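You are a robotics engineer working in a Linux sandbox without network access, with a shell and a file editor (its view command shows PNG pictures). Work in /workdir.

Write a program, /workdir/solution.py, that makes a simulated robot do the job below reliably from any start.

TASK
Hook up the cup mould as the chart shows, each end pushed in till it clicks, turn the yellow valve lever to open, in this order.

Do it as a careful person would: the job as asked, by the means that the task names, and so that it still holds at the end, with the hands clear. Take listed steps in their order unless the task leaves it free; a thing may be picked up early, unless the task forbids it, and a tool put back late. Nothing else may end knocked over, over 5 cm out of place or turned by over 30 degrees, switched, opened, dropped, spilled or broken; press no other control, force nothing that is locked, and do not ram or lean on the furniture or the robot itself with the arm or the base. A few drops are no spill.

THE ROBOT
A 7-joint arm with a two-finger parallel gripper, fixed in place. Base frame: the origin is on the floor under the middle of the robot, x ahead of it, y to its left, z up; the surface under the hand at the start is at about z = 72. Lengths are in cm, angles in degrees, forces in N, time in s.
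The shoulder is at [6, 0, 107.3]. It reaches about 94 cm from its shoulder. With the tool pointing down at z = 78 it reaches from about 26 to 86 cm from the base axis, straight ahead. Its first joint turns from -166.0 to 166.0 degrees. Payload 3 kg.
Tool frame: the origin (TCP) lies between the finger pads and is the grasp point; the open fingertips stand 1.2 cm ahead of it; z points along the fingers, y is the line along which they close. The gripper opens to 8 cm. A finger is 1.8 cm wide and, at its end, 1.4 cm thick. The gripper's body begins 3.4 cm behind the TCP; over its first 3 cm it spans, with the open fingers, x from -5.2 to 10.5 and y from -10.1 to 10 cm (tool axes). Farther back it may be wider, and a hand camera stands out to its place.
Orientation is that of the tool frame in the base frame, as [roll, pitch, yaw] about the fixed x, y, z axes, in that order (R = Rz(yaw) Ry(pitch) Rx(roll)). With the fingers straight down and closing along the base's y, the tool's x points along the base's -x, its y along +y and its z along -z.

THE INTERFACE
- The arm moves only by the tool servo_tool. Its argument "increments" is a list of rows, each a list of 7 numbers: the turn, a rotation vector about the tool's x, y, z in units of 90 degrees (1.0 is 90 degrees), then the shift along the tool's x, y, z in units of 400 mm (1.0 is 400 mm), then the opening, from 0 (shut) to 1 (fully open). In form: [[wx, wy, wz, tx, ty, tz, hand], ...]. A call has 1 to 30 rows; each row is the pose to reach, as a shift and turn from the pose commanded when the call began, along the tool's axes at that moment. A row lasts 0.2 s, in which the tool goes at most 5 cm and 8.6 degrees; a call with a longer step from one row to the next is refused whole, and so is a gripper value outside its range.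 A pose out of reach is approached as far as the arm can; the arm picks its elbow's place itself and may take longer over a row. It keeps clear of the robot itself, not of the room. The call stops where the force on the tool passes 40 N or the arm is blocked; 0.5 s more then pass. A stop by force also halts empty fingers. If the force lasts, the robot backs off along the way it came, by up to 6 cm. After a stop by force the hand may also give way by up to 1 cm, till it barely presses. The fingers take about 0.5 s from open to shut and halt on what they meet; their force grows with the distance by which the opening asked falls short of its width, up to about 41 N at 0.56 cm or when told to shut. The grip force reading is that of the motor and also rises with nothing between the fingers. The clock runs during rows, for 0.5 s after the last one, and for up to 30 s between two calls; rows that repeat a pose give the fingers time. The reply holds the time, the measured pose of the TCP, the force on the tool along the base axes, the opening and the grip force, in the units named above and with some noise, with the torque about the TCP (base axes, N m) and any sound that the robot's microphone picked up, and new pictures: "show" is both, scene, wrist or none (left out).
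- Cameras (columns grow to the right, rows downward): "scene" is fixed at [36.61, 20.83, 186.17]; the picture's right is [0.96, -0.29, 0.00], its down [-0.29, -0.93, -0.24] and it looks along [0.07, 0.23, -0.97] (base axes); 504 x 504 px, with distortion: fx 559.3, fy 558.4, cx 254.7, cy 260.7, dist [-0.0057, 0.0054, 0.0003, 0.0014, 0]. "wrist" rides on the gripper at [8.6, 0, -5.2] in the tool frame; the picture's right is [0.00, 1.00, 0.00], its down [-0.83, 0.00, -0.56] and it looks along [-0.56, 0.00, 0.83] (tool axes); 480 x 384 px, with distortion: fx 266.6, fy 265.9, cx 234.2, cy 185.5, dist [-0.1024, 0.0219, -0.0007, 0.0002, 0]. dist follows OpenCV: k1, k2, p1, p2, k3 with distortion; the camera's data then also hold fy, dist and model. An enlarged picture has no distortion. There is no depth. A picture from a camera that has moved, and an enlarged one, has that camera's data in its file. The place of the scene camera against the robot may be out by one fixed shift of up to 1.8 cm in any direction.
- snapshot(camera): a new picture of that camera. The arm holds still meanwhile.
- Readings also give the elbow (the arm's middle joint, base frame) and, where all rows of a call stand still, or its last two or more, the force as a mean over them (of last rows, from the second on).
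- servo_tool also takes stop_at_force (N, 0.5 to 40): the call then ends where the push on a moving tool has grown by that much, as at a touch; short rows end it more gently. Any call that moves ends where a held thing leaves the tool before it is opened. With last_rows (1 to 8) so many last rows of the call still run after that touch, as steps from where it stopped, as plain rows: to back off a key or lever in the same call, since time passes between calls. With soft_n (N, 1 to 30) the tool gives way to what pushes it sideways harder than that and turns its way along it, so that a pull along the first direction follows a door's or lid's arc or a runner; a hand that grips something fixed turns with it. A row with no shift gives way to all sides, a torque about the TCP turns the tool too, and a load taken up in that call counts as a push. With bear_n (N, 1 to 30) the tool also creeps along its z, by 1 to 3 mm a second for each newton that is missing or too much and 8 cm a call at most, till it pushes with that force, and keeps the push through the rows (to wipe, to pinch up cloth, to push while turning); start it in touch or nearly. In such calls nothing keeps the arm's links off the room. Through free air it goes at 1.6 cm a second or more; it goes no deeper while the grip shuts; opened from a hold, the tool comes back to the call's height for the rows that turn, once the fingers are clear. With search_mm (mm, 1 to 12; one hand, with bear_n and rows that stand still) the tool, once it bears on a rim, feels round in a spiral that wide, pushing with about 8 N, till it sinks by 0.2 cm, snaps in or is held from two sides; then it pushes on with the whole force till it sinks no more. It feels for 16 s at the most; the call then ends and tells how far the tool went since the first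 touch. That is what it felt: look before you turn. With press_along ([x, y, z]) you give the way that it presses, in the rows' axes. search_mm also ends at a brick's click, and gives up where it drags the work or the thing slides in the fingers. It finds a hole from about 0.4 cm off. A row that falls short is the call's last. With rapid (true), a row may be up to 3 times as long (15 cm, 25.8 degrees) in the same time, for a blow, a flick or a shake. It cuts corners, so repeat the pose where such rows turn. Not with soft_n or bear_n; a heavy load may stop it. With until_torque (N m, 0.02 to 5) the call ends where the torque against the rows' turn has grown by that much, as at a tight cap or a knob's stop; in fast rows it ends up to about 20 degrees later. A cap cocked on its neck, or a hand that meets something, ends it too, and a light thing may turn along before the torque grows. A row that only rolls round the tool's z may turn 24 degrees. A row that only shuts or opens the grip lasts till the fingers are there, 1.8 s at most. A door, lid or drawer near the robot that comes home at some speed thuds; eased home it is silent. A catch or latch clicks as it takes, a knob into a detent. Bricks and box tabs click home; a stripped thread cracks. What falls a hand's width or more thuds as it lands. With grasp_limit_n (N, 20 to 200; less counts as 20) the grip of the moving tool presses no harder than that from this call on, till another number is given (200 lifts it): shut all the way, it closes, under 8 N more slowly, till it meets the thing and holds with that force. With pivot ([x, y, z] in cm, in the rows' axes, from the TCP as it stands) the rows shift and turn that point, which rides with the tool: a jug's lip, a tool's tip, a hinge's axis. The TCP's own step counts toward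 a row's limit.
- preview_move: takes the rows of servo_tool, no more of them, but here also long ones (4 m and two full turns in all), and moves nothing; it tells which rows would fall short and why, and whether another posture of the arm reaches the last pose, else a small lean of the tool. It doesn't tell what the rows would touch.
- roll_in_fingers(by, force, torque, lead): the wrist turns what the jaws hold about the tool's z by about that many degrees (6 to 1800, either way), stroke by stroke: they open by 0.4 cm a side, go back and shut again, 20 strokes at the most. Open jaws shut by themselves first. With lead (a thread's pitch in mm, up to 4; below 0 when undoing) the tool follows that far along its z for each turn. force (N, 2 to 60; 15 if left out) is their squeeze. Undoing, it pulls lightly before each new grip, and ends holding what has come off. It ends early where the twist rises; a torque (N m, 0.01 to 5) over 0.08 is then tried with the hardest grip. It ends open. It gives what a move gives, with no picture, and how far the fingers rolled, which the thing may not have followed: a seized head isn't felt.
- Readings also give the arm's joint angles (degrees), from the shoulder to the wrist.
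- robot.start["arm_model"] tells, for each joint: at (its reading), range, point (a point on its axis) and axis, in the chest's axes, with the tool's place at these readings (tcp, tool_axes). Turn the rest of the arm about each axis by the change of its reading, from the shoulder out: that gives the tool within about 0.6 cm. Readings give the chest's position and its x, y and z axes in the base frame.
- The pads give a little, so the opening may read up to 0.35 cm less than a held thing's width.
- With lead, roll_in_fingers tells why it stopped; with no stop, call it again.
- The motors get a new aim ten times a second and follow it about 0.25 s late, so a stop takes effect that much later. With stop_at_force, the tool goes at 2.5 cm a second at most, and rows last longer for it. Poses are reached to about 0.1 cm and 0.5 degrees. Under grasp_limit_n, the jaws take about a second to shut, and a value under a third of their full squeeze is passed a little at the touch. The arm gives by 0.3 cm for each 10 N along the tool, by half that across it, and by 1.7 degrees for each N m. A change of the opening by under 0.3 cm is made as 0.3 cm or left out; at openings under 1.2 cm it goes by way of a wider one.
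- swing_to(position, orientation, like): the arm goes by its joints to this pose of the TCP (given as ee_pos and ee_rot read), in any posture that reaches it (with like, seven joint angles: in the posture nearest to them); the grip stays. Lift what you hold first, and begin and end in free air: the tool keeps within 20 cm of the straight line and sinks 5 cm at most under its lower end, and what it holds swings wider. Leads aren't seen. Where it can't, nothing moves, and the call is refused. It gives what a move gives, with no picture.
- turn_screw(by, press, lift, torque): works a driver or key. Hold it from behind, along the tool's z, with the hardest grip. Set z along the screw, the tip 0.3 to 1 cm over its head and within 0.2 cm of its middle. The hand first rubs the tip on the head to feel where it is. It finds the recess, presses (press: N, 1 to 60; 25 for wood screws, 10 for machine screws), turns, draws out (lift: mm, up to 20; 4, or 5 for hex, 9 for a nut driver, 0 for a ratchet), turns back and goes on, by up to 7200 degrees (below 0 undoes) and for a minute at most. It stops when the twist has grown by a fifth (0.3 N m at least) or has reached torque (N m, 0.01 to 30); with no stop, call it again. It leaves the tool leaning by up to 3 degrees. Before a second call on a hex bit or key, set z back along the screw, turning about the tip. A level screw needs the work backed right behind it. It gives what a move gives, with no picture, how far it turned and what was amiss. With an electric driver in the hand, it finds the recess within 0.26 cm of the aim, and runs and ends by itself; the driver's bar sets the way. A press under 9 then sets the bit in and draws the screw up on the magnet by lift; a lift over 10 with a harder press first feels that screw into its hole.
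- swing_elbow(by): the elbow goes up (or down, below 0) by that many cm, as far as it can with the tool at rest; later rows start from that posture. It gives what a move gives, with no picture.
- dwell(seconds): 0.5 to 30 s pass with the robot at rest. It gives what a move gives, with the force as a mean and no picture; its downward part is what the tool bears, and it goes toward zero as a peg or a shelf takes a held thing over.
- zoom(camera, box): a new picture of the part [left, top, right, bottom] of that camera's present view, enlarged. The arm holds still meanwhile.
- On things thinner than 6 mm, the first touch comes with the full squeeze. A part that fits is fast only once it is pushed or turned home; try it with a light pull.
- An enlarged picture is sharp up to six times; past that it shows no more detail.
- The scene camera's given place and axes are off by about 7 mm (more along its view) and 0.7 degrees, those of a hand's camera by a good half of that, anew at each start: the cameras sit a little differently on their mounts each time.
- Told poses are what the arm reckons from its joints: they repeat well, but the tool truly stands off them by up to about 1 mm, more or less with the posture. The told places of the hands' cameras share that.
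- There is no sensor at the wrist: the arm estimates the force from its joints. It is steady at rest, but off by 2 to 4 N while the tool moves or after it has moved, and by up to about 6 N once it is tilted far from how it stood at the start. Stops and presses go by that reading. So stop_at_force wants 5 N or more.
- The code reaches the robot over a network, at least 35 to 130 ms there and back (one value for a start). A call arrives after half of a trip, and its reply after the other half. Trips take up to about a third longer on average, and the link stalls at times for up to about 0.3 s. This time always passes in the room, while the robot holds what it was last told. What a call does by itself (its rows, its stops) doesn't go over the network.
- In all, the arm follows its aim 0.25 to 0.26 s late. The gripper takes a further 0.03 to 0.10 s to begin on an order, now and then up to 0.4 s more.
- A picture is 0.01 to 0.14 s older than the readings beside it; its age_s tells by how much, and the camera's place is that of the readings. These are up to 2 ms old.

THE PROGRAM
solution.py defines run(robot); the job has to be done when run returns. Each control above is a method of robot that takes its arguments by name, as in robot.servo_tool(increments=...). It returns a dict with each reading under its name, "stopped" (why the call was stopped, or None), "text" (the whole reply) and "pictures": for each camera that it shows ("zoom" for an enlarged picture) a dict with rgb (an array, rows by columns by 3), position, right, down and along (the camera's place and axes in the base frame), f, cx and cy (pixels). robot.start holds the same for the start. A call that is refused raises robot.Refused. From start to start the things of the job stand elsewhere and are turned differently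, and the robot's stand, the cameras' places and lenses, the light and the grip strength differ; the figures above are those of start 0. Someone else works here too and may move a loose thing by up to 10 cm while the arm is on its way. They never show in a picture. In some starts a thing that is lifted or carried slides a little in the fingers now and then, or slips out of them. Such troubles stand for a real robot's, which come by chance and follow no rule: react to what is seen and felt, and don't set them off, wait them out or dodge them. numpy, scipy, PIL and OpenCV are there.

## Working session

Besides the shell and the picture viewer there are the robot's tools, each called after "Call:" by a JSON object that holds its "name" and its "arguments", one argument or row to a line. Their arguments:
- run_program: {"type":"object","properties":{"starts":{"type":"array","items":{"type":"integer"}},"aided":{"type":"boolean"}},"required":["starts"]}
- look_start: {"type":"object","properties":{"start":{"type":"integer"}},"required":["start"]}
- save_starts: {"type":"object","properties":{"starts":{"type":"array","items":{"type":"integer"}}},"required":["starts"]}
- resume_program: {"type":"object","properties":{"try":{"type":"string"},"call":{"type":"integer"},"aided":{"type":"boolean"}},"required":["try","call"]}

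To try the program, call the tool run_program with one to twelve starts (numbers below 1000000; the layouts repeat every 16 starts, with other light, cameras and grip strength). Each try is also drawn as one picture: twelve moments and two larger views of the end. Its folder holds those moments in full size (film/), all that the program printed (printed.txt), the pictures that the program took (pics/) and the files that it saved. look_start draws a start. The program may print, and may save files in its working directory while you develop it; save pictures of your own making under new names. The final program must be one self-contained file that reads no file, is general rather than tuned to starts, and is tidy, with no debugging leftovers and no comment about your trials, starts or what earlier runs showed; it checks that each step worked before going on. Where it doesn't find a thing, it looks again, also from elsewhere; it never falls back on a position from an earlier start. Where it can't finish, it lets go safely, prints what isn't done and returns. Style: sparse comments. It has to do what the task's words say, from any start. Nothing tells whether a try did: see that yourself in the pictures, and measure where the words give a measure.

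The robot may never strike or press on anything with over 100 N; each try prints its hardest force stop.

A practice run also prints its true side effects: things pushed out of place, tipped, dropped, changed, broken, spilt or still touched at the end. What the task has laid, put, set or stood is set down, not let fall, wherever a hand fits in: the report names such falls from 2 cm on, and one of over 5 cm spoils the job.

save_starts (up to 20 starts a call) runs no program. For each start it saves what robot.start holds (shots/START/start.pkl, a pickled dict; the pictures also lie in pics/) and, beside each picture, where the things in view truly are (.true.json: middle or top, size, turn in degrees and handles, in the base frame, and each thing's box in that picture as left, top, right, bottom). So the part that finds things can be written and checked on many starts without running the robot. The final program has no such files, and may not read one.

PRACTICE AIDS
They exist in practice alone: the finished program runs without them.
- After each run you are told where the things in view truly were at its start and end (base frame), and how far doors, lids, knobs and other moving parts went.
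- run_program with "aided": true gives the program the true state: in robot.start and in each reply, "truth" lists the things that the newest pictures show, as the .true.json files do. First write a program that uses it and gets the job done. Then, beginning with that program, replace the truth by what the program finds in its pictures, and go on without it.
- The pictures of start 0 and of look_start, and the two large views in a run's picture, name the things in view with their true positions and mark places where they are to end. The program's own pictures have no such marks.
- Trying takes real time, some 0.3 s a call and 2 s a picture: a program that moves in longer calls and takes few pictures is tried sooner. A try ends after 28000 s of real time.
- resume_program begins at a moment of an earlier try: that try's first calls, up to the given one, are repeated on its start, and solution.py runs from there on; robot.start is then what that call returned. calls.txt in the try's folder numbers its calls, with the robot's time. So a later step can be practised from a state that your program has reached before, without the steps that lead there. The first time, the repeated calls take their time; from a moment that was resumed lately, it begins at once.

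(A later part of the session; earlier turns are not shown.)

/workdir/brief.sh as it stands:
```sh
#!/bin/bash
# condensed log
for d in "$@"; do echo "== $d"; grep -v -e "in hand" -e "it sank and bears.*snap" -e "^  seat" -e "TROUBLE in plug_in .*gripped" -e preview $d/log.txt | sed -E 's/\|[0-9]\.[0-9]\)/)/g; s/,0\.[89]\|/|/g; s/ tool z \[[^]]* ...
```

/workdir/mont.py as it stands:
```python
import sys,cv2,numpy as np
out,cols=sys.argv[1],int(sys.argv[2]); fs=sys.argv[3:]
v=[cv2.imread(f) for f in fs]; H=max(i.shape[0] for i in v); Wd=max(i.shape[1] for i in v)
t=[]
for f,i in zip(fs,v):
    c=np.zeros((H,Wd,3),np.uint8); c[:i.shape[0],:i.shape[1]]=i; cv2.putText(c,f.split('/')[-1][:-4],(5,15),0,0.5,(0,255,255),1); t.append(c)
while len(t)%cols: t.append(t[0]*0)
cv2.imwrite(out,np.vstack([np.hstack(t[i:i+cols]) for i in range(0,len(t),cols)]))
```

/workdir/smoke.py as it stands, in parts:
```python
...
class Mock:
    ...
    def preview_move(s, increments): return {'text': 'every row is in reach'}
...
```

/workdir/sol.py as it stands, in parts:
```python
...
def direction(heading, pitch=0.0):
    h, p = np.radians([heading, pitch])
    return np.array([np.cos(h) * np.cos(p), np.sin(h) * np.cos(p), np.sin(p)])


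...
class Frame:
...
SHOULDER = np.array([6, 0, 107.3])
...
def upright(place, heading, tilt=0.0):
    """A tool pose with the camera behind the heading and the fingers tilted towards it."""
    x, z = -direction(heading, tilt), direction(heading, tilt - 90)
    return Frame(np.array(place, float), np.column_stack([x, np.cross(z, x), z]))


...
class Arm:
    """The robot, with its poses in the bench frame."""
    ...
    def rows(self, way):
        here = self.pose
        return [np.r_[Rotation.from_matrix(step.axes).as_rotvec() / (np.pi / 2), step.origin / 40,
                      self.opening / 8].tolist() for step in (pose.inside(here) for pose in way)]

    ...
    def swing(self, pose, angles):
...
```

```bash
cd /workdir; for s in 8 3; do echo == $s; awk '/hanging red/{c++} c==1' runs/024_start$s/log.txt | sed -E 's/\(1 is at the shoulder\)//; s/ +/ /g' | cut -c1-170 | head -14; done; grep -c "took red" runs/024_start3/log.txt; W=150 ./brief.sh runs/024_start3 | grep -e green -e "servo" | grep -v survey | head -20
```

```text
== 8
#82 t154 hanging red (5,-33,-8.0|-90|2.9) [ 5.13 -33.33 -7.98] h-90 p-58 s2.86ERR mm [0 0 1] deg 0
 preview 23 row 3, 4, 5, 6, 7, 8, 9 (row 3: the arm would meet the robot's body; short by 5.1 cm and 0.0 degrees; another po
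 preview 23 row 3, 4, 5, 6, 7, 8, 9 (row 3: the arm would meet the robot's body; short by 8.3 cm and 0.0 degrees; another po
 preview 24 row 3, 4, 5, 6, 7, 8, 9, 10 (row 3: the arm would meet the robot's body; short by 4.6 cm and 0.0 degrees; anothe
 preview 23 row 3, 4, 5, 6 (row 3: the arm would meet the robot's body; short by 3.2 cm and 0.0 degrees; another posture of 
 preview 22 row 3, 4, 5, 6 (row 3: the arm would meet the robot's body; short by 6.4 cm and 0.0 degrees; another posture of 
 preview 23 row 2, 3, 4, 5, 6, 21 (row 2: the arm would meet the robot's body; short by 7.4 cm and 0.0 degrees; another post
 preview 23 row 3, 4, 5, 6 (row 3: the arm would meet the robot's body; short by 5.3 cm and 0.0 degrees; another posture of 
 preview 24 row 2, 3, 4, 5, 6 (row 2: the arm would meet the robot's body; short by 4.2 cm and 0.0 degrees; another posture 
 chose of 26 None q [-1, -21, 81, 155, -48, 28, 98]
 chose of 0 None q [-1, -21, 81, 155, -48, 28, 98]
 TROUBLE in shift there is no way to move the red line
 TROUBLE in plug_in there is no way to move the red line
== 3
#499 t897 hanging red (5,-33,-8.1|-91|3.0) [ 5.1 -33.07 -8.09] h-91 p-58 s3.03ERR mm [-1 1 1] deg 2
 preview 24 row 3, 4, 5, 6, 7, 8, 9, 10, 11, 12, 13, 14, 15, 16, 17, 18, 19, 20 (row 3: the arm would meet the robot's body;
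 preview 23 row 3, 4, 5, 6, 7, 8, 9, 10, 11, 12, 13, 14, 15, 16, 17, 18, 19 (row 3: the arm would meet the robot's body; sho
 preview 23 row 3, 4, 5 (row 3: the arm would meet the robot's body; short by 4.6 cm and 0.0 degrees; another posture of the
 preview 23 row 3, 4, 5, 6, 7, 8, 9, 10, 11, 12, 13, 14, 15, 16, 17, 18, 19 (row 3: the arm would meet the robot's body; sho
 preview 29 row 3 (row 3: the arm would meet the robot's body; short by 2.9 cm and 0.0 degrees; another posture of the arm r
 preview 30 row 26, 27, 28, 29, 30 (row 26: joint 6, 7 at its end ; short by 0.1 cm and 25.0 degrees; 
 preview 22 row 3, 4, 5, 6 (row 3: joint 5 at its end ; short by 8.8 cm and 0.0 degrees; another postu
 preview 25 row 2, 3, 4, 5, 21, 22, 23, 24, 25 (row 2: the arm would meet the robot's body; short by 0.6 cm and 0.0 degrees;
 chose of 25 None q [129, 30, -31, 116, -36, 81, 112]
 chose of 0 None q [129, 30, -31, 116, -36, 81, 112]
 TROUBLE in shift there is no way to move the red line
 TROUBLE in plug_in there is no way to move the red line
10
 #51 servo_tool {'bear_n': 30, 'search_mm': 6} stopped in row 10: it sank and bears again, or is held from two sides; [] F [-2.7, -1.5, 1.2] w 1.58 q 
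 #52 servo_tool {'stop_at_force': 32} stopped in row 15: F; ['heard: snap'] F [-3.3, -5.9, 2.4] w 1.58 q [49, 30, 4, 128, -13, 15, 20]
 #319 took green [52.38 -9.89 0.85] h-5 p0 s0.99 ERR mm [1 1 1] deg 0 held [-0. -1. -0.] w 2.71 q [13, 36, 9, 130, 18, 0, -38]
 shifted green for green to [65.69 -8.98 6.49]
 #338 took green [65.97 -7.43 0.85] h0 p-0 s0.93 ERR mm [0 1 1] deg 3 held [-0.98 0. 0.21] w 1.58 q [22, 47, -11, 106, -6, 22, 65]
 #343 push green 48.0 True off [ 0.01 -0.06 0.01]
#357 t624 hanging green (44,-30,-4.2|-102) [ 44.36 -30.07 -4.18] h-102 p-52 s2.87ERR mm [0 0 1] deg 2
 #365 servo_tool {'stop_at_force': 10} ['out of reach, approached as far as the arm can: row 4 (row 4: joint 3, 6, 7 at its end (1 is at the shoulder)
 TROUBLE in take the green plug wasn't gripped
#381 t668 hanging green (44,-30,-4.1|-103) [ 44.37 -30.08 -4.11] h-103 p-51 s2.95ERR mm [0 0 1] deg 1
 TROUBLE in shift there is no way to move the green line
 TROUBLE in plug_in there is no way to move the green line
#398 t706 hanging green (44,-30,-4.2|-101) [ 44.36 -30.07 -4.2 ] h-101 p-52 s3.30ERR mm [0 1 0] deg 3
 #407 took green [ 44.31 -30.07 -4.22] h-101 p-52 s0.99 ERR mm [0 0 0] deg 1 held [-0.87 0. 0.5 ] w 1.62 q [116, -62, -134, 148, -144, 34, -106]
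 #412 push green 38.0 True off [-0.02 -0.19 -0.1 ]
```

```bash
cd /workdir && cat > solution.py <<'EOF'
import sys; sys.path.insert(0,'/workdir')
import pickle, re, numpy as np, sol
from sol import *
def run(robot):
    arm = Arm(robot, Frame(np.zeros(3), np.eye(3)))
    out = []
    for b in (0, 30, 45, 60, 75, 90, 110):
        at = lambda r, z: SHOULDER * [1, 1, 0] + r * direction(b) + z * Z
        for name, h in (('camin', 0), ('side', 90), ('camout', 180)):
            arm.swing(upright(at(48, 118), b + h), [b, -10, 0, 125, 0, 65, -h])
            line = []
            for z in (48, 56, 62, 68, 74):
                rs = np.arange(46, 17, -1.0)
                text = robot.preview_move(increments=arm.rows([upright(at(48, 90), b + h)] + [upright(at(r, z), b + h) for r in rs]))['text']
                m = re.search(r'\(row (\d+): ([^;]*);', text)
                line.append('%2.0f%s' % (rs[int(m[1]) - 2], 'B' if 'body' in m[2] else m[2][5:8].strip()[:1].join('j ')) if m else '--')
            out.append('%3d %-6s %s' % (b, name, ' '.join(line)))
    open('out.txt', 'w').write('\n'.join(out))
EOF
```

```text
(no output)
```

Call:
{"name": "run_program", "arguments": {
  "starts": [8],
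  "aided": true
}}

```text
start 8: the program ran to its end; ended at 80 s after 126 calls; force stops 0; side effects: none; picture: runs/025_start8/film.png
truly, at the start (base frame, cm): red hose middle [30.6, 47.3, 72.9]; red coupling middle [24.2, 62.8, 72.8], turned 89.0 degrees; red coupling middle [35.2, 31.1, 72.9], turned -76.0 degrees; blue hose middle [33.6, 42.1, 72.5]; blue coupling middle [20.5, 51.8, 72.8], turned -79.0 degrees; blue coupling middle [47.1, 33.0, 72.8], turned -135.0 degrees; black hose middle [37.3, 32.6, 73.4]; black coupling middle [24.4, 35.6, 72.9], turned -102.0 degrees; black coupling middle [49.6, 27.8, 72.9], turned -113.0 degrees; green lead middle [52.9, 14.9, 72.5]; green plug middle [44.1, 26.1, 72.8], turned -26.0 degrees; green plug middle [61.4, 3.5, 72.8], turned -54.0 degrees; orange lead middle [62.8, 4.8, 72.4]; orange plug middle [49.4, 15.7, 72.8], turned 41.0 degrees; orange plug middle [76.2, -6.1, 72.8], turned 75.0 degrees; yellow valve lever middle [37.3, 54.7, 82.1], turned to 0.0 degrees (shut 0.0, open 90.0)
truly, at the end (base frame, cm): red hose middle [30.6, 47.3, 72.9]; red coupling middle [24.2, 62.8, 72.8], turned 89.0 degrees; red coupling middle [35.2, 31.1, 72.9], turned -76.0 degrees; blue hose middle [33.6, 42.1, 72.5]; blue coupling middle [20.5, 51.8, 72.8], turned -79.0 degrees; blue coupling middle [47.1, 33.0, 72.8], turned -135.0 degrees; black hose middle [37.3, 32.6, 73.4]; black coupling middle [24.4, 35.6, 72.9], turned -102.0 degrees; black coupling middle [49.6, 27.8, 72.9], turned -113.0 degrees; green lead middle [52.9, 14.9, 72.5]; green plug middle [44.1, 26.1, 72.8], turned -26.0 degrees; green plug middle [61.4, 3.5, 72.8], turned -54.0 degrees; orange lead middle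 [62.8, 4.8, 72.4]; orange plug middle [49.4, 15.7, 72.8], turned 41.0 degrees; orange plug middle [76.2, -6.1, 72.8], turned 75.0 degrees; yellow valve lever middle [37.3, 54.7, 82.1], turned to 0.0 degrees (shut 0.0, open 90.0)
truly, parts that move: yellow valve lever turns from 0 (shut) to 90 (open) degrees: 0 at the start, 0 to 0 on the way, 0 at the end
```

```bash
cd /workdir && cat runs/025_start8/out.txt; python mont.py tmp/o.png 3 shots/2/pics/000_scene.png shots/8/pics/000_scene.png shots/3/pics/000_scene.png
```

```text
  0 camin  -- -- 20B 21j4  20B
  0 side   -- 19B 20B 21j6  19B
  0 camout -- -- -- -- --
 30 camin  -- -- 24j6  22B 20j4 
 30 side   -- 21B 22B 22B 20j4 
 30 camout -- 19B 19B 19B --
 45 camin  24B 23B 26B 26B 21B
 45 side   20B 24B 25B 26B 20B
 45 camout 20B 25B 25B 24B 20B
 60 camin  27B 27B 33B 33B 23B
 60 side   27B 30B 33B 33B 27B
 60 camout 27B 27B 28B 28B 24j4 
 75 camin  26B 26B 33B 32B 24B
 75 side   26B 31B 32B 32B 27B
 75 camout 26B 26B 27B 27B 24j4 
 90 camin  25B 25B 32B 31B 23B
 90 side   26B 31B 31B 31B 27B
 90 camout 30B 30B 26B 26B 23j4 
110 camin  37B 36B 34B 34B 25B
110 side   37B 36B 33B 33B 28B
110 camout 37B 36B 28B 28B 25B
```

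View /workdir/tmp/o.png

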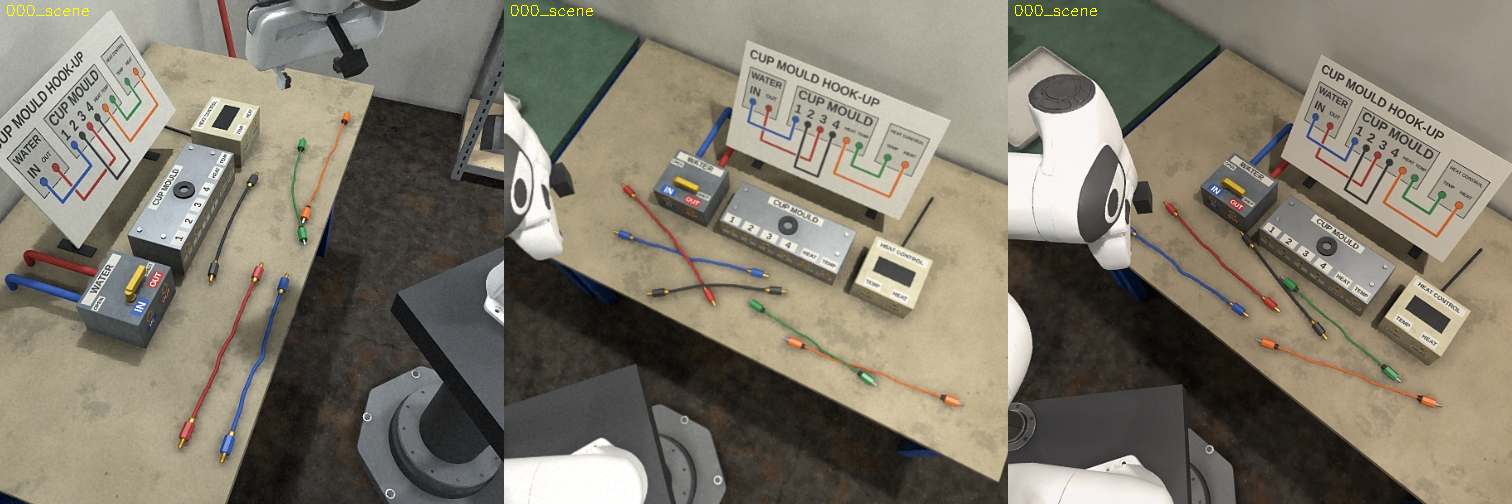

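```bash
cd /workdir && wc -l src/*.py && cat src/a_base.py src/d_arm.py
```

```text
  122 src/a_base.py
   89 src/b_bench.py
  202 src/c_see.py
  182 src/d_arm.py
  184 src/e_plan.py
  363 src/f_job.py
 1142 total
"""Hooks up the cup mould as its chart shows, then opens the water valve.

Bench frame (cm): the origin is on the table under the valve's axis, x runs
along the row of boxes, y into their fronts, z up. A heading is the angle of a
direction about z, in degrees from x.
"""
import itertools
from dataclasses import dataclass

import cv2
import numpy as np
from scipy import ndimage
from scipy.optimize import least_squares
from scipy.spatial import cKDTree
from scipy.spatial.transform import Rotation

X, Y, Z = np.eye(3)
TABLE_HEIGHT = 72.0

# The equipment, in the bench frame.
FACE, BOX_BACK, BOX_TOP = -3.6, 7.5, 8.0
BOXES = ((-4.3, 8.3), (12.7, 40.3), (44.7, 57.3))
SOCKETS = np.array([[x, FACE, 6.0] for x in (-1, 5, 15, 19.5, 24, 28.5, 33.5, 38, 48, 54)])


def unit(v):
    return np.asarray(v, float) / np.linalg.norm(v)


def turn(axis, degrees):
    return Rotation.from_rotvec(unit(axis) * np.radians(degrees)).as_matrix()


def direction(heading, pitch=0.0):
    h, p = np.radians([heading, pitch])
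    return np.array([np.cos(h) * np.cos(p), np.sin(h) * np.cos(p), np.sin(p)])


def heading_of(d):
    return np.degrees(np.arctan2(d[1], d[0]))


def pitch_of(d):
    return np.degrees(np.arcsin(np.clip(d[2], -1, 1)))


def wrap(angle, about=0.0):
    return (angle - about + 180) % 360 - 180 + about


def blur(image, sigma):
    return cv2.GaussianBlur(image, (0, 0), sigma)


@dataclass
class Frame:
    origin: np.ndarray
    axes: np.ndarray

    def shifted(self, offset, yaw=0.0):
        """Shifted and turned along its own axes."""
        return Frame(self.origin + self.axes @ offset, self.axes @ turn(Z, yaw))

    def raised(self, by):
        return Frame(self.origin + by * Z, self.axes)

    def outside(self, other):
        return Frame(other.origin + other.axes @ self.origin, other.axes @ self.axes)

    def inside(self, other):
        return Frame((self.origin - other.origin) @ other.axes, other.axes.T @ self.axes)


class View:
    """A picture and its camera, in a frame; mount is the camera's error on its mount."""

    def __init__(self, picture, frame, mount=np.zeros(6)):
        u, _, vt = np.linalg.svd([picture["right"], picture["down"], picture["along"]])
        axes = u @ vt
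        self.rgb = picture["rgb"]
        self.place = (picture["position"] + mount[:3] @ axes - frame.origin) @ frame.axes
        self.axes = Rotation.from_rotvec(np.radians(mount[3:])).as_matrix() @ axes @ frame.axes
        self.focal = np.array([picture["f"], picture.get("fy", picture["f"])])
        self.centre = np.array([picture["cx"], picture["cy"]])
        self.dist = np.array(picture.get("dist", np.zeros(5)), float)

    def project(self, points):
        q = (points - self.place) @ self.axes.T
        depth = np.maximum(q[..., 2], 1e-3)
        x, y = np.clip(q[..., 0] / depth, -2, 2), np.clip(q[..., 1] / depth, -2, 2)
        k1, k2, p1, p2, k3 = self.dist
        r2 = x * x + y * y
        capped = np.minimum(r2, 2.0)
        gain = 1 + capped * (k1 + capped * (k2 + capped * k3))
        xd = x * gain + 2 * p1 * x * y + p2 * (r2 + 2 * x * x)
        yd = y * gain + 2 * p2 * x * y + p1 * (r2 + 2 * y * y)
        return np.stack([xd, yd], -1) * self.focal + self.centre

    def rays(self, pixels):
        matrix = np.array([[self.focal[0], 0, self.centre[0]], [0, self.focal[1], self.centre[1]], [0, 0, 1]])
        flat = cv2.undistortPoints(np.array(pixels, float).reshape(-1, 1, 2), matrix, self.dist)[:, 0]
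        rays = np.c_[flat, np.ones(len(flat))] @ self.axes
        return rays / np.linalg.norm(rays, axis=1, keepdims=True)

    def sample(self, image, points):
        """The image's values where a grid of points shows; zero outside the picture."""
        pixels = self.project(points).astype(np.float32)
        return cv2.remap(image, pixels[..., 0], pixels[..., 1], cv2.INTER_LINEAR)

    def pick(self, image, points):
        x, y = np.moveaxis(self.project(points).round().astype(int), -1, 0)
        return image[np.clip(y, 0, image.shape[0] - 1), np.clip(x, 0, image.shape[1] - 1)]

    def shows(self, points):
        """Whether points are in the picture and not behind the fingers."""
        x, y = np.moveaxis((self.project(points) - self.centre) / self.focal, -1, 0)
        ahead = (points - self.place) @ self.axes[2] > 3
        return ahead & (abs(x) < 0.8) & (y > -0.62) & (y < np.where(abs(x) < 0.25, 0.7, 0.24))


def grid(corner, across, down, columns, rows):
    return corner + np.arange(columns)[None, :, None] * across + np.arange(rows)[:, None, None] * down


# Moving

SHOULDER = np.array([6, 0, 107.3])
CLEAR_HEIGHT = 14.0
COMFORT = 18.0


class Trouble(Exception):
    """A step didn't work."""


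def upright(place, heading, tilt=0.0):
    """A tool pose with the camera behind the heading and the fingers tilted towards it."""
    x, z = -direction(heading, tilt), direction(heading, tilt - 90)
    return Frame(np.array(place, float), np.column_stack([x, np.cross(z, x), z]))


class Joints:
    """The arm's kinematics, in the base frame."""

    def __init__(self, start):
        model, chest = start["arm_model"], start["chest position"]
        self.at, self.range = np.array(model["at"]), np.array(model["range"])
        self.points, self.axes = np.add(model["point"], chest), np.array(model["axis"])
        self.tool = Frame(np.add(model["tcp"], chest), np.transpose(model["tool_axes"]))

    def approach(self, angles, pose):
        """The angles after the least motion towards a pose, and how far off that was."""
        link, points, axes = Frame(np.zeros(3), np.eye(3)), [], []
        turns = Rotation.from_rotvec(self.axes * (angles - self.at)[:, None], degrees=True).as_matrix()
        for point, axis, rotation in zip(self.points, self.axes, turns):
            points.append(link.origin + link.axes @ point)
            axes.append(link.axes @ axis)
            link = Frame(point - rotation @ point, rotation).outside(link)
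        tool = self.tool.outside(link)
        error = np.r_[(pose.origin - tool.origin) / 100, Rotation.from_matrix(pose.axes @ tool.axes.T).as_rotvec()]
        jacobian = np.vstack([np.cross(axes, tool.origin - points).T / 100, np.transpose(axes)])
        change = np.degrees(jacobian.T @ np.linalg.solve(jacobian @ jacobian.T + 1e-4 * np.eye(6), error))
        return angles + change / max(abs(change).max() / 25, 1), 100 * np.linalg.norm(error)

    def follow(self, angles, poses):
        """The angles at the last pose, and how many degrees the joints stay off their ends on the way."""
        margin = np.inf
        for pose in poses:
            for _ in range(8):
                angles, miss = self.approach(angles, pose)
                if miss < 1.0:
                    break
            margin = min(margin, np.min([angles - self.range[:, 0], self.range[:, 1] - angles]) - 5 * max(miss - 1, 0))
        return angles, margin


class Arm:
    """The robot, with its poses in the bench frame."""

    def __init__(self, robot, bench):
        self.robot, self.bench, self.joints = robot, bench, Joints(robot.start)
        self.reply, self.opening = robot.start, 8.0

    @property
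    def tool(self):
        axes = Rotation.from_euler("xyz", self.reply["ee_rot"], degrees=True).as_matrix()
        return Frame(np.array(self.reply["ee_pos"], float), axes)

    @property
    def pose(self):
        return self.tool.inside(self.bench)

    @property
    def shoulder(self):
        return (SHOULDER - self.bench.origin) @ self.bench.axes

    @property
    def width(self):
        return self.reply["gripper_width"]

    def heard(self, sound):
        return any(line.startswith("heard") and sound in line for line in self.reply["text"].splitlines())

    def coordinates(self, pose):
        """Place, lean and heading; the heading is counted within the last joint's range."""
        lean = np.cross(-Z, pose.axes[:, 2])
        lean *= np.arccos(np.clip(-pose.axes[2, 2], -1, 1)) / max(np.linalg.norm(lean), 1e-9)
        heading = heading_of(Rotation.from_rotvec(-lean).apply(-pose.axes[:, 0]))
        return np.r_[pose.origin, np.degrees(lean[:2]), wrap(heading, heading_of(pose.origin - self.shoulder) + 45)]

    def steps(self, poses, step, angle, start=None):
        way, a = [], self.coordinates(start or self.pose)
        for b in map(self.coordinates, poses):
            turning = np.linalg.norm(b[3:5] - a[3:5]) + abs(b[5] - a[5])
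            count = int(max(np.linalg.norm(b[:3] - a[:3]) / step, turning / angle)) + 1
            for q in np.linspace(a, b, count + 1)[1:]:
                lean = Rotation.from_rotvec(np.radians([q[3], q[4], 0])).as_matrix()
                way.append(Frame(q[:3], lean @ upright(q[:3], q[5]).axes))
            a = b
        return way

    def rows(self, way):
        here = self.pose
        return [np.r_[Rotation.from_matrix(step.axes).as_rotvec() / (np.pi / 2), step.origin / 40,
                      self.opening / 8].tolist() for step in (pose.inside(here) for pose in way)]

    def reaches(self, poses):
        way = self.steps(poses, 12, 22)
        keep = np.unique(np.linspace(0, len(way) - 1, 30).round().astype(int))
        try:
            return "fall short" not in self.robot.preview_move(increments=self.rows([way[k] for k in keep]))["text"]
        except self.robot.Refused:
            return False

    def move(self, *poses, step=4.5, angle=8.0, **options):
        """Goes through the poses; tells whether it got to the last one."""
        way = self.steps(poses, step, angle)
        while way:
            part, way = way[:29], way[29:]
            self.reply = self.robot.servo_tool(increments=self.rows(part + part[-1:]), **options)
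            off = part[-1].inside(self.pose)
            if self.reply["stopped"] or np.linalg.norm(off.origin) > 1.0 or np.trace(off.axes) < 2.995:
                return False
            way = way and self.steps(way[:1], 4.9, 8.5) + way[1:]
        return True

    def stay(self, rows, **options):
        self.reply = self.robot.servo_tool(increments=[[0.0] * 6 + [self.opening / 8]] * rows, **options)

    def grip(self, opening):
        self.opening = opening
        self.stay(3)

    def neutral(self, place):
        """An easy pose high over a place."""
        place = np.array([place[0], max(place[1], -22), 22])
        return upright(place, heading_of(place - self.shoulder))

    def posture(self, pose, swivel=0):
        """Joint angles for a pose, with the elbow up but for the swivel."""
        top = self.neutral(pose.origin)
        bearing = heading_of(top.outside(self.bench).origin - SHOULDER)
        way = [top] + self.steps([pose], 9, 16, top)
        return self.joints.follow(np.array([bearing - swivel, 15, swivel, 130, 0, 35, 0]),
                                  [step.outside(self.bench) for step in way])[0]

    def rate(self, poses):
        """The joints' margin along a way, and the posture to begin it in."""
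        way = [step.outside(self.bench) for step in self.steps(poses, 9, 16, poses[0])]
        rated = []
        for swivel in (0, 30, -30):
            angles = self.posture(poses[0], swivel)
            rated.append((self.joints.follow(angles, way)[1], angles))
            if rated[-1][0] > COMFORT:
                break
        return max(rated, key=lambda pair: pair[0])

    def swing(self, pose, angles):
        goal = pose.outside(self.bench)
        try:
            self.reply = self.robot.swing_to(
                position=goal.origin.tolist(), like=np.clip(angles, *self.joints.range.T).tolist(),
                orientation=Rotation.from_matrix(goal.axes).as_euler("xyz", degrees=True).tolist())
        except self.robot.Refused:
            self.move(pose)

    def travel(self, pose, opening):
        """Goes there over the top of the boxes, with an empty hand, first untwisting the arm if need be."""
        if self.pose.origin[2] < CLEAR_HEIGHT:
            x, y, _ = self.pose.origin
            self.move(Frame(np.array([x, max(y, -24), CLEAR_HEIGHT]), self.pose.axes))
        self.opening = opening
        if abs(self.reply["joint angles"][2]) > 50 or abs(self.reply["joint angles"][4]) > 80:
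            rest = self.neutral([self.pose.origin[0], -20])
            self.move(Frame(rest.origin, self.pose.axes))
            self.swing(rest, self.posture(rest))
        return self.move(pose.raised(max(CLEAR_HEIGHT - pose.origin[2], 0)), pose)

    def enter(self, pose, angles):
        self.travel(self.neutral(pose.origin), 8.0)
        self.swing(pose, angles)

    def picture(self, camera="wrist"):
        return self.robot.snapshot(camera=camera)["pictures"][camera]
```

```bash
cd /workdir && cat src/e_plan.py
```

```text
# Planning grasps

HAND = np.concatenate([lattice(low, high, 0.85) for low, high in (
    ((-1.7, -10.2, -4.25), (1.7, 10.2, -3.4)), ((-2.55, -10.2, -8.4), (2.55, 10.2, -5.0)),
    ((-5.3, -3.4, -8.1), (-2.7, 3.4, -4.7)), ((2.4, -1.7, -8.4), (10.9, 1.7, -5.0)))])
READY, SEATED = -3.4 * Y, -1.1 * Y


@dataclass
class Line:
    """A hose or lead that isn't hooked up: its free plugs, and its course on the table."""
    colour: str
    plugs: list
    course: np.ndarray

    def beads(self):
        """Spheres (x, y, z, radius) that cover it."""
        spheres = [np.r_[plug.at(s), radius] for plug in self.plugs
                   for s, radius in ((-2.1, 0.55), (-1.1, 0.92), (-0.3, 0.92), (0.5, 0.92), (1.6, 0.4), (2.2, 0.4))]
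        return np.vstack([np.c_[self.course, np.full(len(self.course), 0.38)], *spheres])


@dataclass
class Grasp:
    """The tool's pose and opening, and the plug as it then lies in the tool's frame."""
    pose: Frame
    opening: float
    held: Plug
    cost: float

    def approach(self):
        """A pose high up, one that overlooks the plug, and the grasp."""
        hover = self.pose.shifted(-6.5 * Z)
        return [Frame(np.array([hover.origin[0], max(hover.origin[1], -22), 19]), hover.axes), hover, self.pose]

    def on(self, plug, before):
        """The same grasp on a plug that isn't quite where it was before."""
        axes = rotation_between(before.axis, plug.axis) @ self.pose.axes
        return Grasp(Frame(plug.centre - axes @ self.held.centre, axes), self.opening, self.held, self.cost)


def rotation_between(a, b):
    return Rotation.align_vectors([b], [a])[0].as_matrix()


def holding(held, centre, axis, roll=0.0):
    """The tool pose that puts a plug, held by its sides, at this place."""
    def basis(along, across):
        normal = unit(np.cross(along, across))
        return np.column_stack([along, np.cross(normal, along), normal])

    jaws = turn(axis, roll) @ np.cross(Z, axis) * -np.sign(held.axis[0])
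    axes = basis(axis, jaws) @ basis(held.axis, Y).T
    return Frame(centre - axes @ held.centre, axes)


def hangs(plug):
    return plug.centre[1] < EDGE - 1 or plug.centre[2] > 3.5


def side_grasps(plug):
    """Grasps that leave the pin free: the camera behind the plug or ahead of it, the fingers leaning to the pin."""
    if hangs(plug):
        ways = [(ahead, lean, roll, abs(lean - 22) / 8 + abs(roll) / 15)
                for ahead in (1, -1) for lean in (12, 22, 30, 36) for roll in range(-60, 61, 15)]
    else:
        ways = [(-1, 12, 0, 0), (-1, 23, 0, 1.5), (-1, 2, 0, 2), (1, 12, 0, 3), (1, 23, 0, 4)]
    for ahead, lean, roll, cost in ways:
        sin, cos = np.sin(np.radians(lean)), np.cos(np.radians(lean))
        axis = np.array([ahead * cos, 0, sin])
        depth = 0.5 if hangs(plug) else 1.2 - (0.68 - 0.9 * sin) / cos
        held = Plug(depth * Z + 0.4 * axis, axis)
        yield Grasp(holding(held, plug.centre, plug.axis, roll), 4.4 if hangs(plug) else 2.7, held, cost)


def end_grasps(plug):
    """Grasps on the two shoulders of the body, which fit close to the boxes and between other lines."""
    for side, tilt in itertools.product((1, -1), (15, 25, 35, 0, -15)):
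        heading = heading_of(plug.axis)
        axes = rotation_between(direction(heading), plug.axis) @ upright(Z, heading - 90 * side, tilt).axes
        held = Plug(1.68 * Z + 0.3 * side * Y, side * Y)
        facing = direction(heading - 90 * side)[1]
        yield Grasp(Frame(plug.centre - axes @ held.centre, axes), 4.2, held, 2 + abs(tilt - 15) / 10 - 2 * facing)


class Room:
    """What stands in the hand's way: boxes, table, the plugs that are in, and loose lines."""

    def __init__(self, filled, loops, lines, failed):
        blocks = [((a, FACE, 0), (b, BOX_BACK, BOX_TOP)) for a, b in BOXES]
        blocks += [((-0.8, -0.8, 8), (4.8, 0.8, 11.3)), ((24.2, -0.8, 8), (28.8, 3.8, 9.3)),
                   ((TABLE_LEFT, EDGE, -6), (TABLE_RIGHT, 30, 0))]
        blocks += [(SOCKETS[k] - (0.9, 4.0, 0.9), SOCKETS[k] + (0.9, 0, 0.9)) for k in filled]
        self.low, self.high = np.array(blocks, float).transpose(1, 0, 2)
        self.loops, self.lines, self.failed = loops, lines, failed
        self.beads = np.vstack([line.beads() for line in lines] + [[0, 0, -99, 0]])

    def gap(self, points):
        near = ((self.low < points.max(0) + 1) & (self.high > points.min(0) - 1)).all(1)
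        return np.maximum(self.low[near] - points[:, None], points[:, None] - self.high[near]).max(2).min(initial=1)

    def admits(self, pose, opening, margin=0.0):
        """Whether the hand fits there."""
        if any(np.linalg.norm(off.origin) < 0.7 and np.trace(off.axes) > 2.99 for off in map(pose.inside, self.failed)):
            return False
        tips = lattice((-0.9, 0, -2.2), (0.9, 1.7, 1.2), 0.85) + [0, opening / 2, 0]
        fingers = np.vstack([tips, tips * [1, -1, 1]])
        if (self.gap(fingers @ pose.axes.T + pose.origin) < 0.03
                or self.gap(HAND @ pose.axes.T + pose.origin) < 0.35 + margin):
            return False
        x, y, z = ((self.beads[:, :3] - pose.origin) @ pose.axes).T
        outside = np.array([abs(x) - 0.9 - margin, abs(y) - opening / 2 - 1.5 - margin, z - 1.2])
        return (np.linalg.norm(np.maximum(outside, 0), axis=0) > self.beads[:, 3]).all()

    def in_loop(self, point):
        return any(SOCKETS[a, 0] - 2 < point[0] < SOCKETS[b, 0] + 2 and point[1] > -19 for a, b in self.loops)

    def grasps(self, plug, kinds, margin=0.0):
        return (grasp for kind in kinds for grasp in kind(plug) if self.admits(grasp.pose, grasp.opening, margin))

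    def offers(self, plug, kinds, margin=0.0):
        return not self.in_loop(plug.centre) and next(self.grasps(plug, kinds, margin), None) is not None


def lies_on(top, bottom, views):
    """Whether one line crosses over another."""
    distance, _ = cKDTree(bottom.course[:, :2]).query(top.course[:, :2])
    crossing = top.course[distance < 0.35] * [1, 1, 0] + 0.8 * Z
    return len(crossing) > 0 and ink(top.colour, views, crossing).sum() > ink(bottom.colour, views, crossing).sum()


def first_way(colour, grasp, socket):
    """Lifts a whole line clear of the others and lowers it with its plug before the socket."""
    top, x = LENGTH[colour] + 3, socket[0]
    if colour in HOSES:
        stops = [((x, -13, top), 90), ((x, -13, 9), 90)]
    else:
        stops = [((x - 10, -13, top), 35), ((x - 3, -10, 14), 60)]
    stops += [(socket + READY + 2 * Z, 90), (socket + READY, 90)]
    return [grasp.pose.raised(top)] + [holding(grasp.held, np.array(p, float), direction(h)) for p, h in stops]


def second_way(colour, grasp, plug, anchor, socket):
    """Leads the free plug round in an arc about the line's other end, to before its socket."""
    side = np.sign(socket[0] - anchor[0])
    hub = (anchor + READY) * [1, 1, 0]
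    rear = plug.at(-2.5) * [1, 1, 0] - hub
    start = [np.linalg.norm(rear), wrap(heading_of(rear), -90), wrap(heading_of(plug.axis), -90)]
    end = [abs(socket[0] - anchor[0]), -90 + 90 * side, -90 + 180 * side]
    way = []
    for t in np.linspace(0.1, 1, 7):
        radius, bearing, heading = np.array(start) * (1 - t) + np.array(end) * t
        centre = hub + radius * direction(bearing) + 2.5 * (1 - t) * direction(heading) + 9.5 * Z
        centre[1] = min(centre[1], hub[1])
        way.append(holding(grasp.held, centre, direction(heading)))
    return way + [holding(grasp.held, socket + READY, Y)]


def new_places(line, plug, room, sooner, anchor, shoulder):
    """Places to lay one plug of a line, cheapest first: cost, middle, and the turn on the way there."""
    spots = lattice((TABLE_LEFT + 8, EDGE + 3, 0.85), (TABLE_RIGHT - 8, FACE - 3, 0.85), 1.0)
    if anchor is None:
        far = next(p for p in line.plugs if p is not plug).centre * [1, 1, 0] + 0.85 * Z
        span = np.linalg.norm(plug.centre - far)
        slack = np.linalg.norm(spots - far, axis=1) - span
        spots = spots[(slack > -0.7) & (slack < 22)]
        old = heading_of(plug.centre - far)
    else:
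        slack = np.linalg.norm((spots - anchor)[:, :2], axis=1) - LENGTH[line.colour]
        spots = spots[(slack > -9) & (slack < -3.5)]
        far, span = anchor * [1, 1, 0] - 8 * Y + 0.85 * Z, 15.0
        old = heading_of(plug.axis)
    axes = (spots - far) / np.linalg.norm(spots - far, axis=1, keepdims=True)
    turns = wrap(heading_of(axes.T) - old)
    costs = (0.15 * np.linalg.norm(spots - plug.centre, axis=1) + 0.03 * abs(turns)
             + 1.5 * np.maximum(EDGE + 6 - spots[:, 1], 0)
             + 2 * np.maximum(np.linalg.norm((spots - shoulder)[:, :2], axis=1) - 75, 0))
    courses = spots[:, None] - np.linspace(-2, span + 2, 40)[:, None] * axes[:, None]
    for other in room.lines:
        apart = cKDTree(other.beads()[:, :2]).query(courses[..., :2])[0].min(1)
        costs += ramp(apart, 2.5, 1.0) * (40 if other.colour in sooner else 2)
    return [(costs[k], spots[k], turns[k]) for k in np.argsort(costs) if abs(turns[k]) < 70]
```

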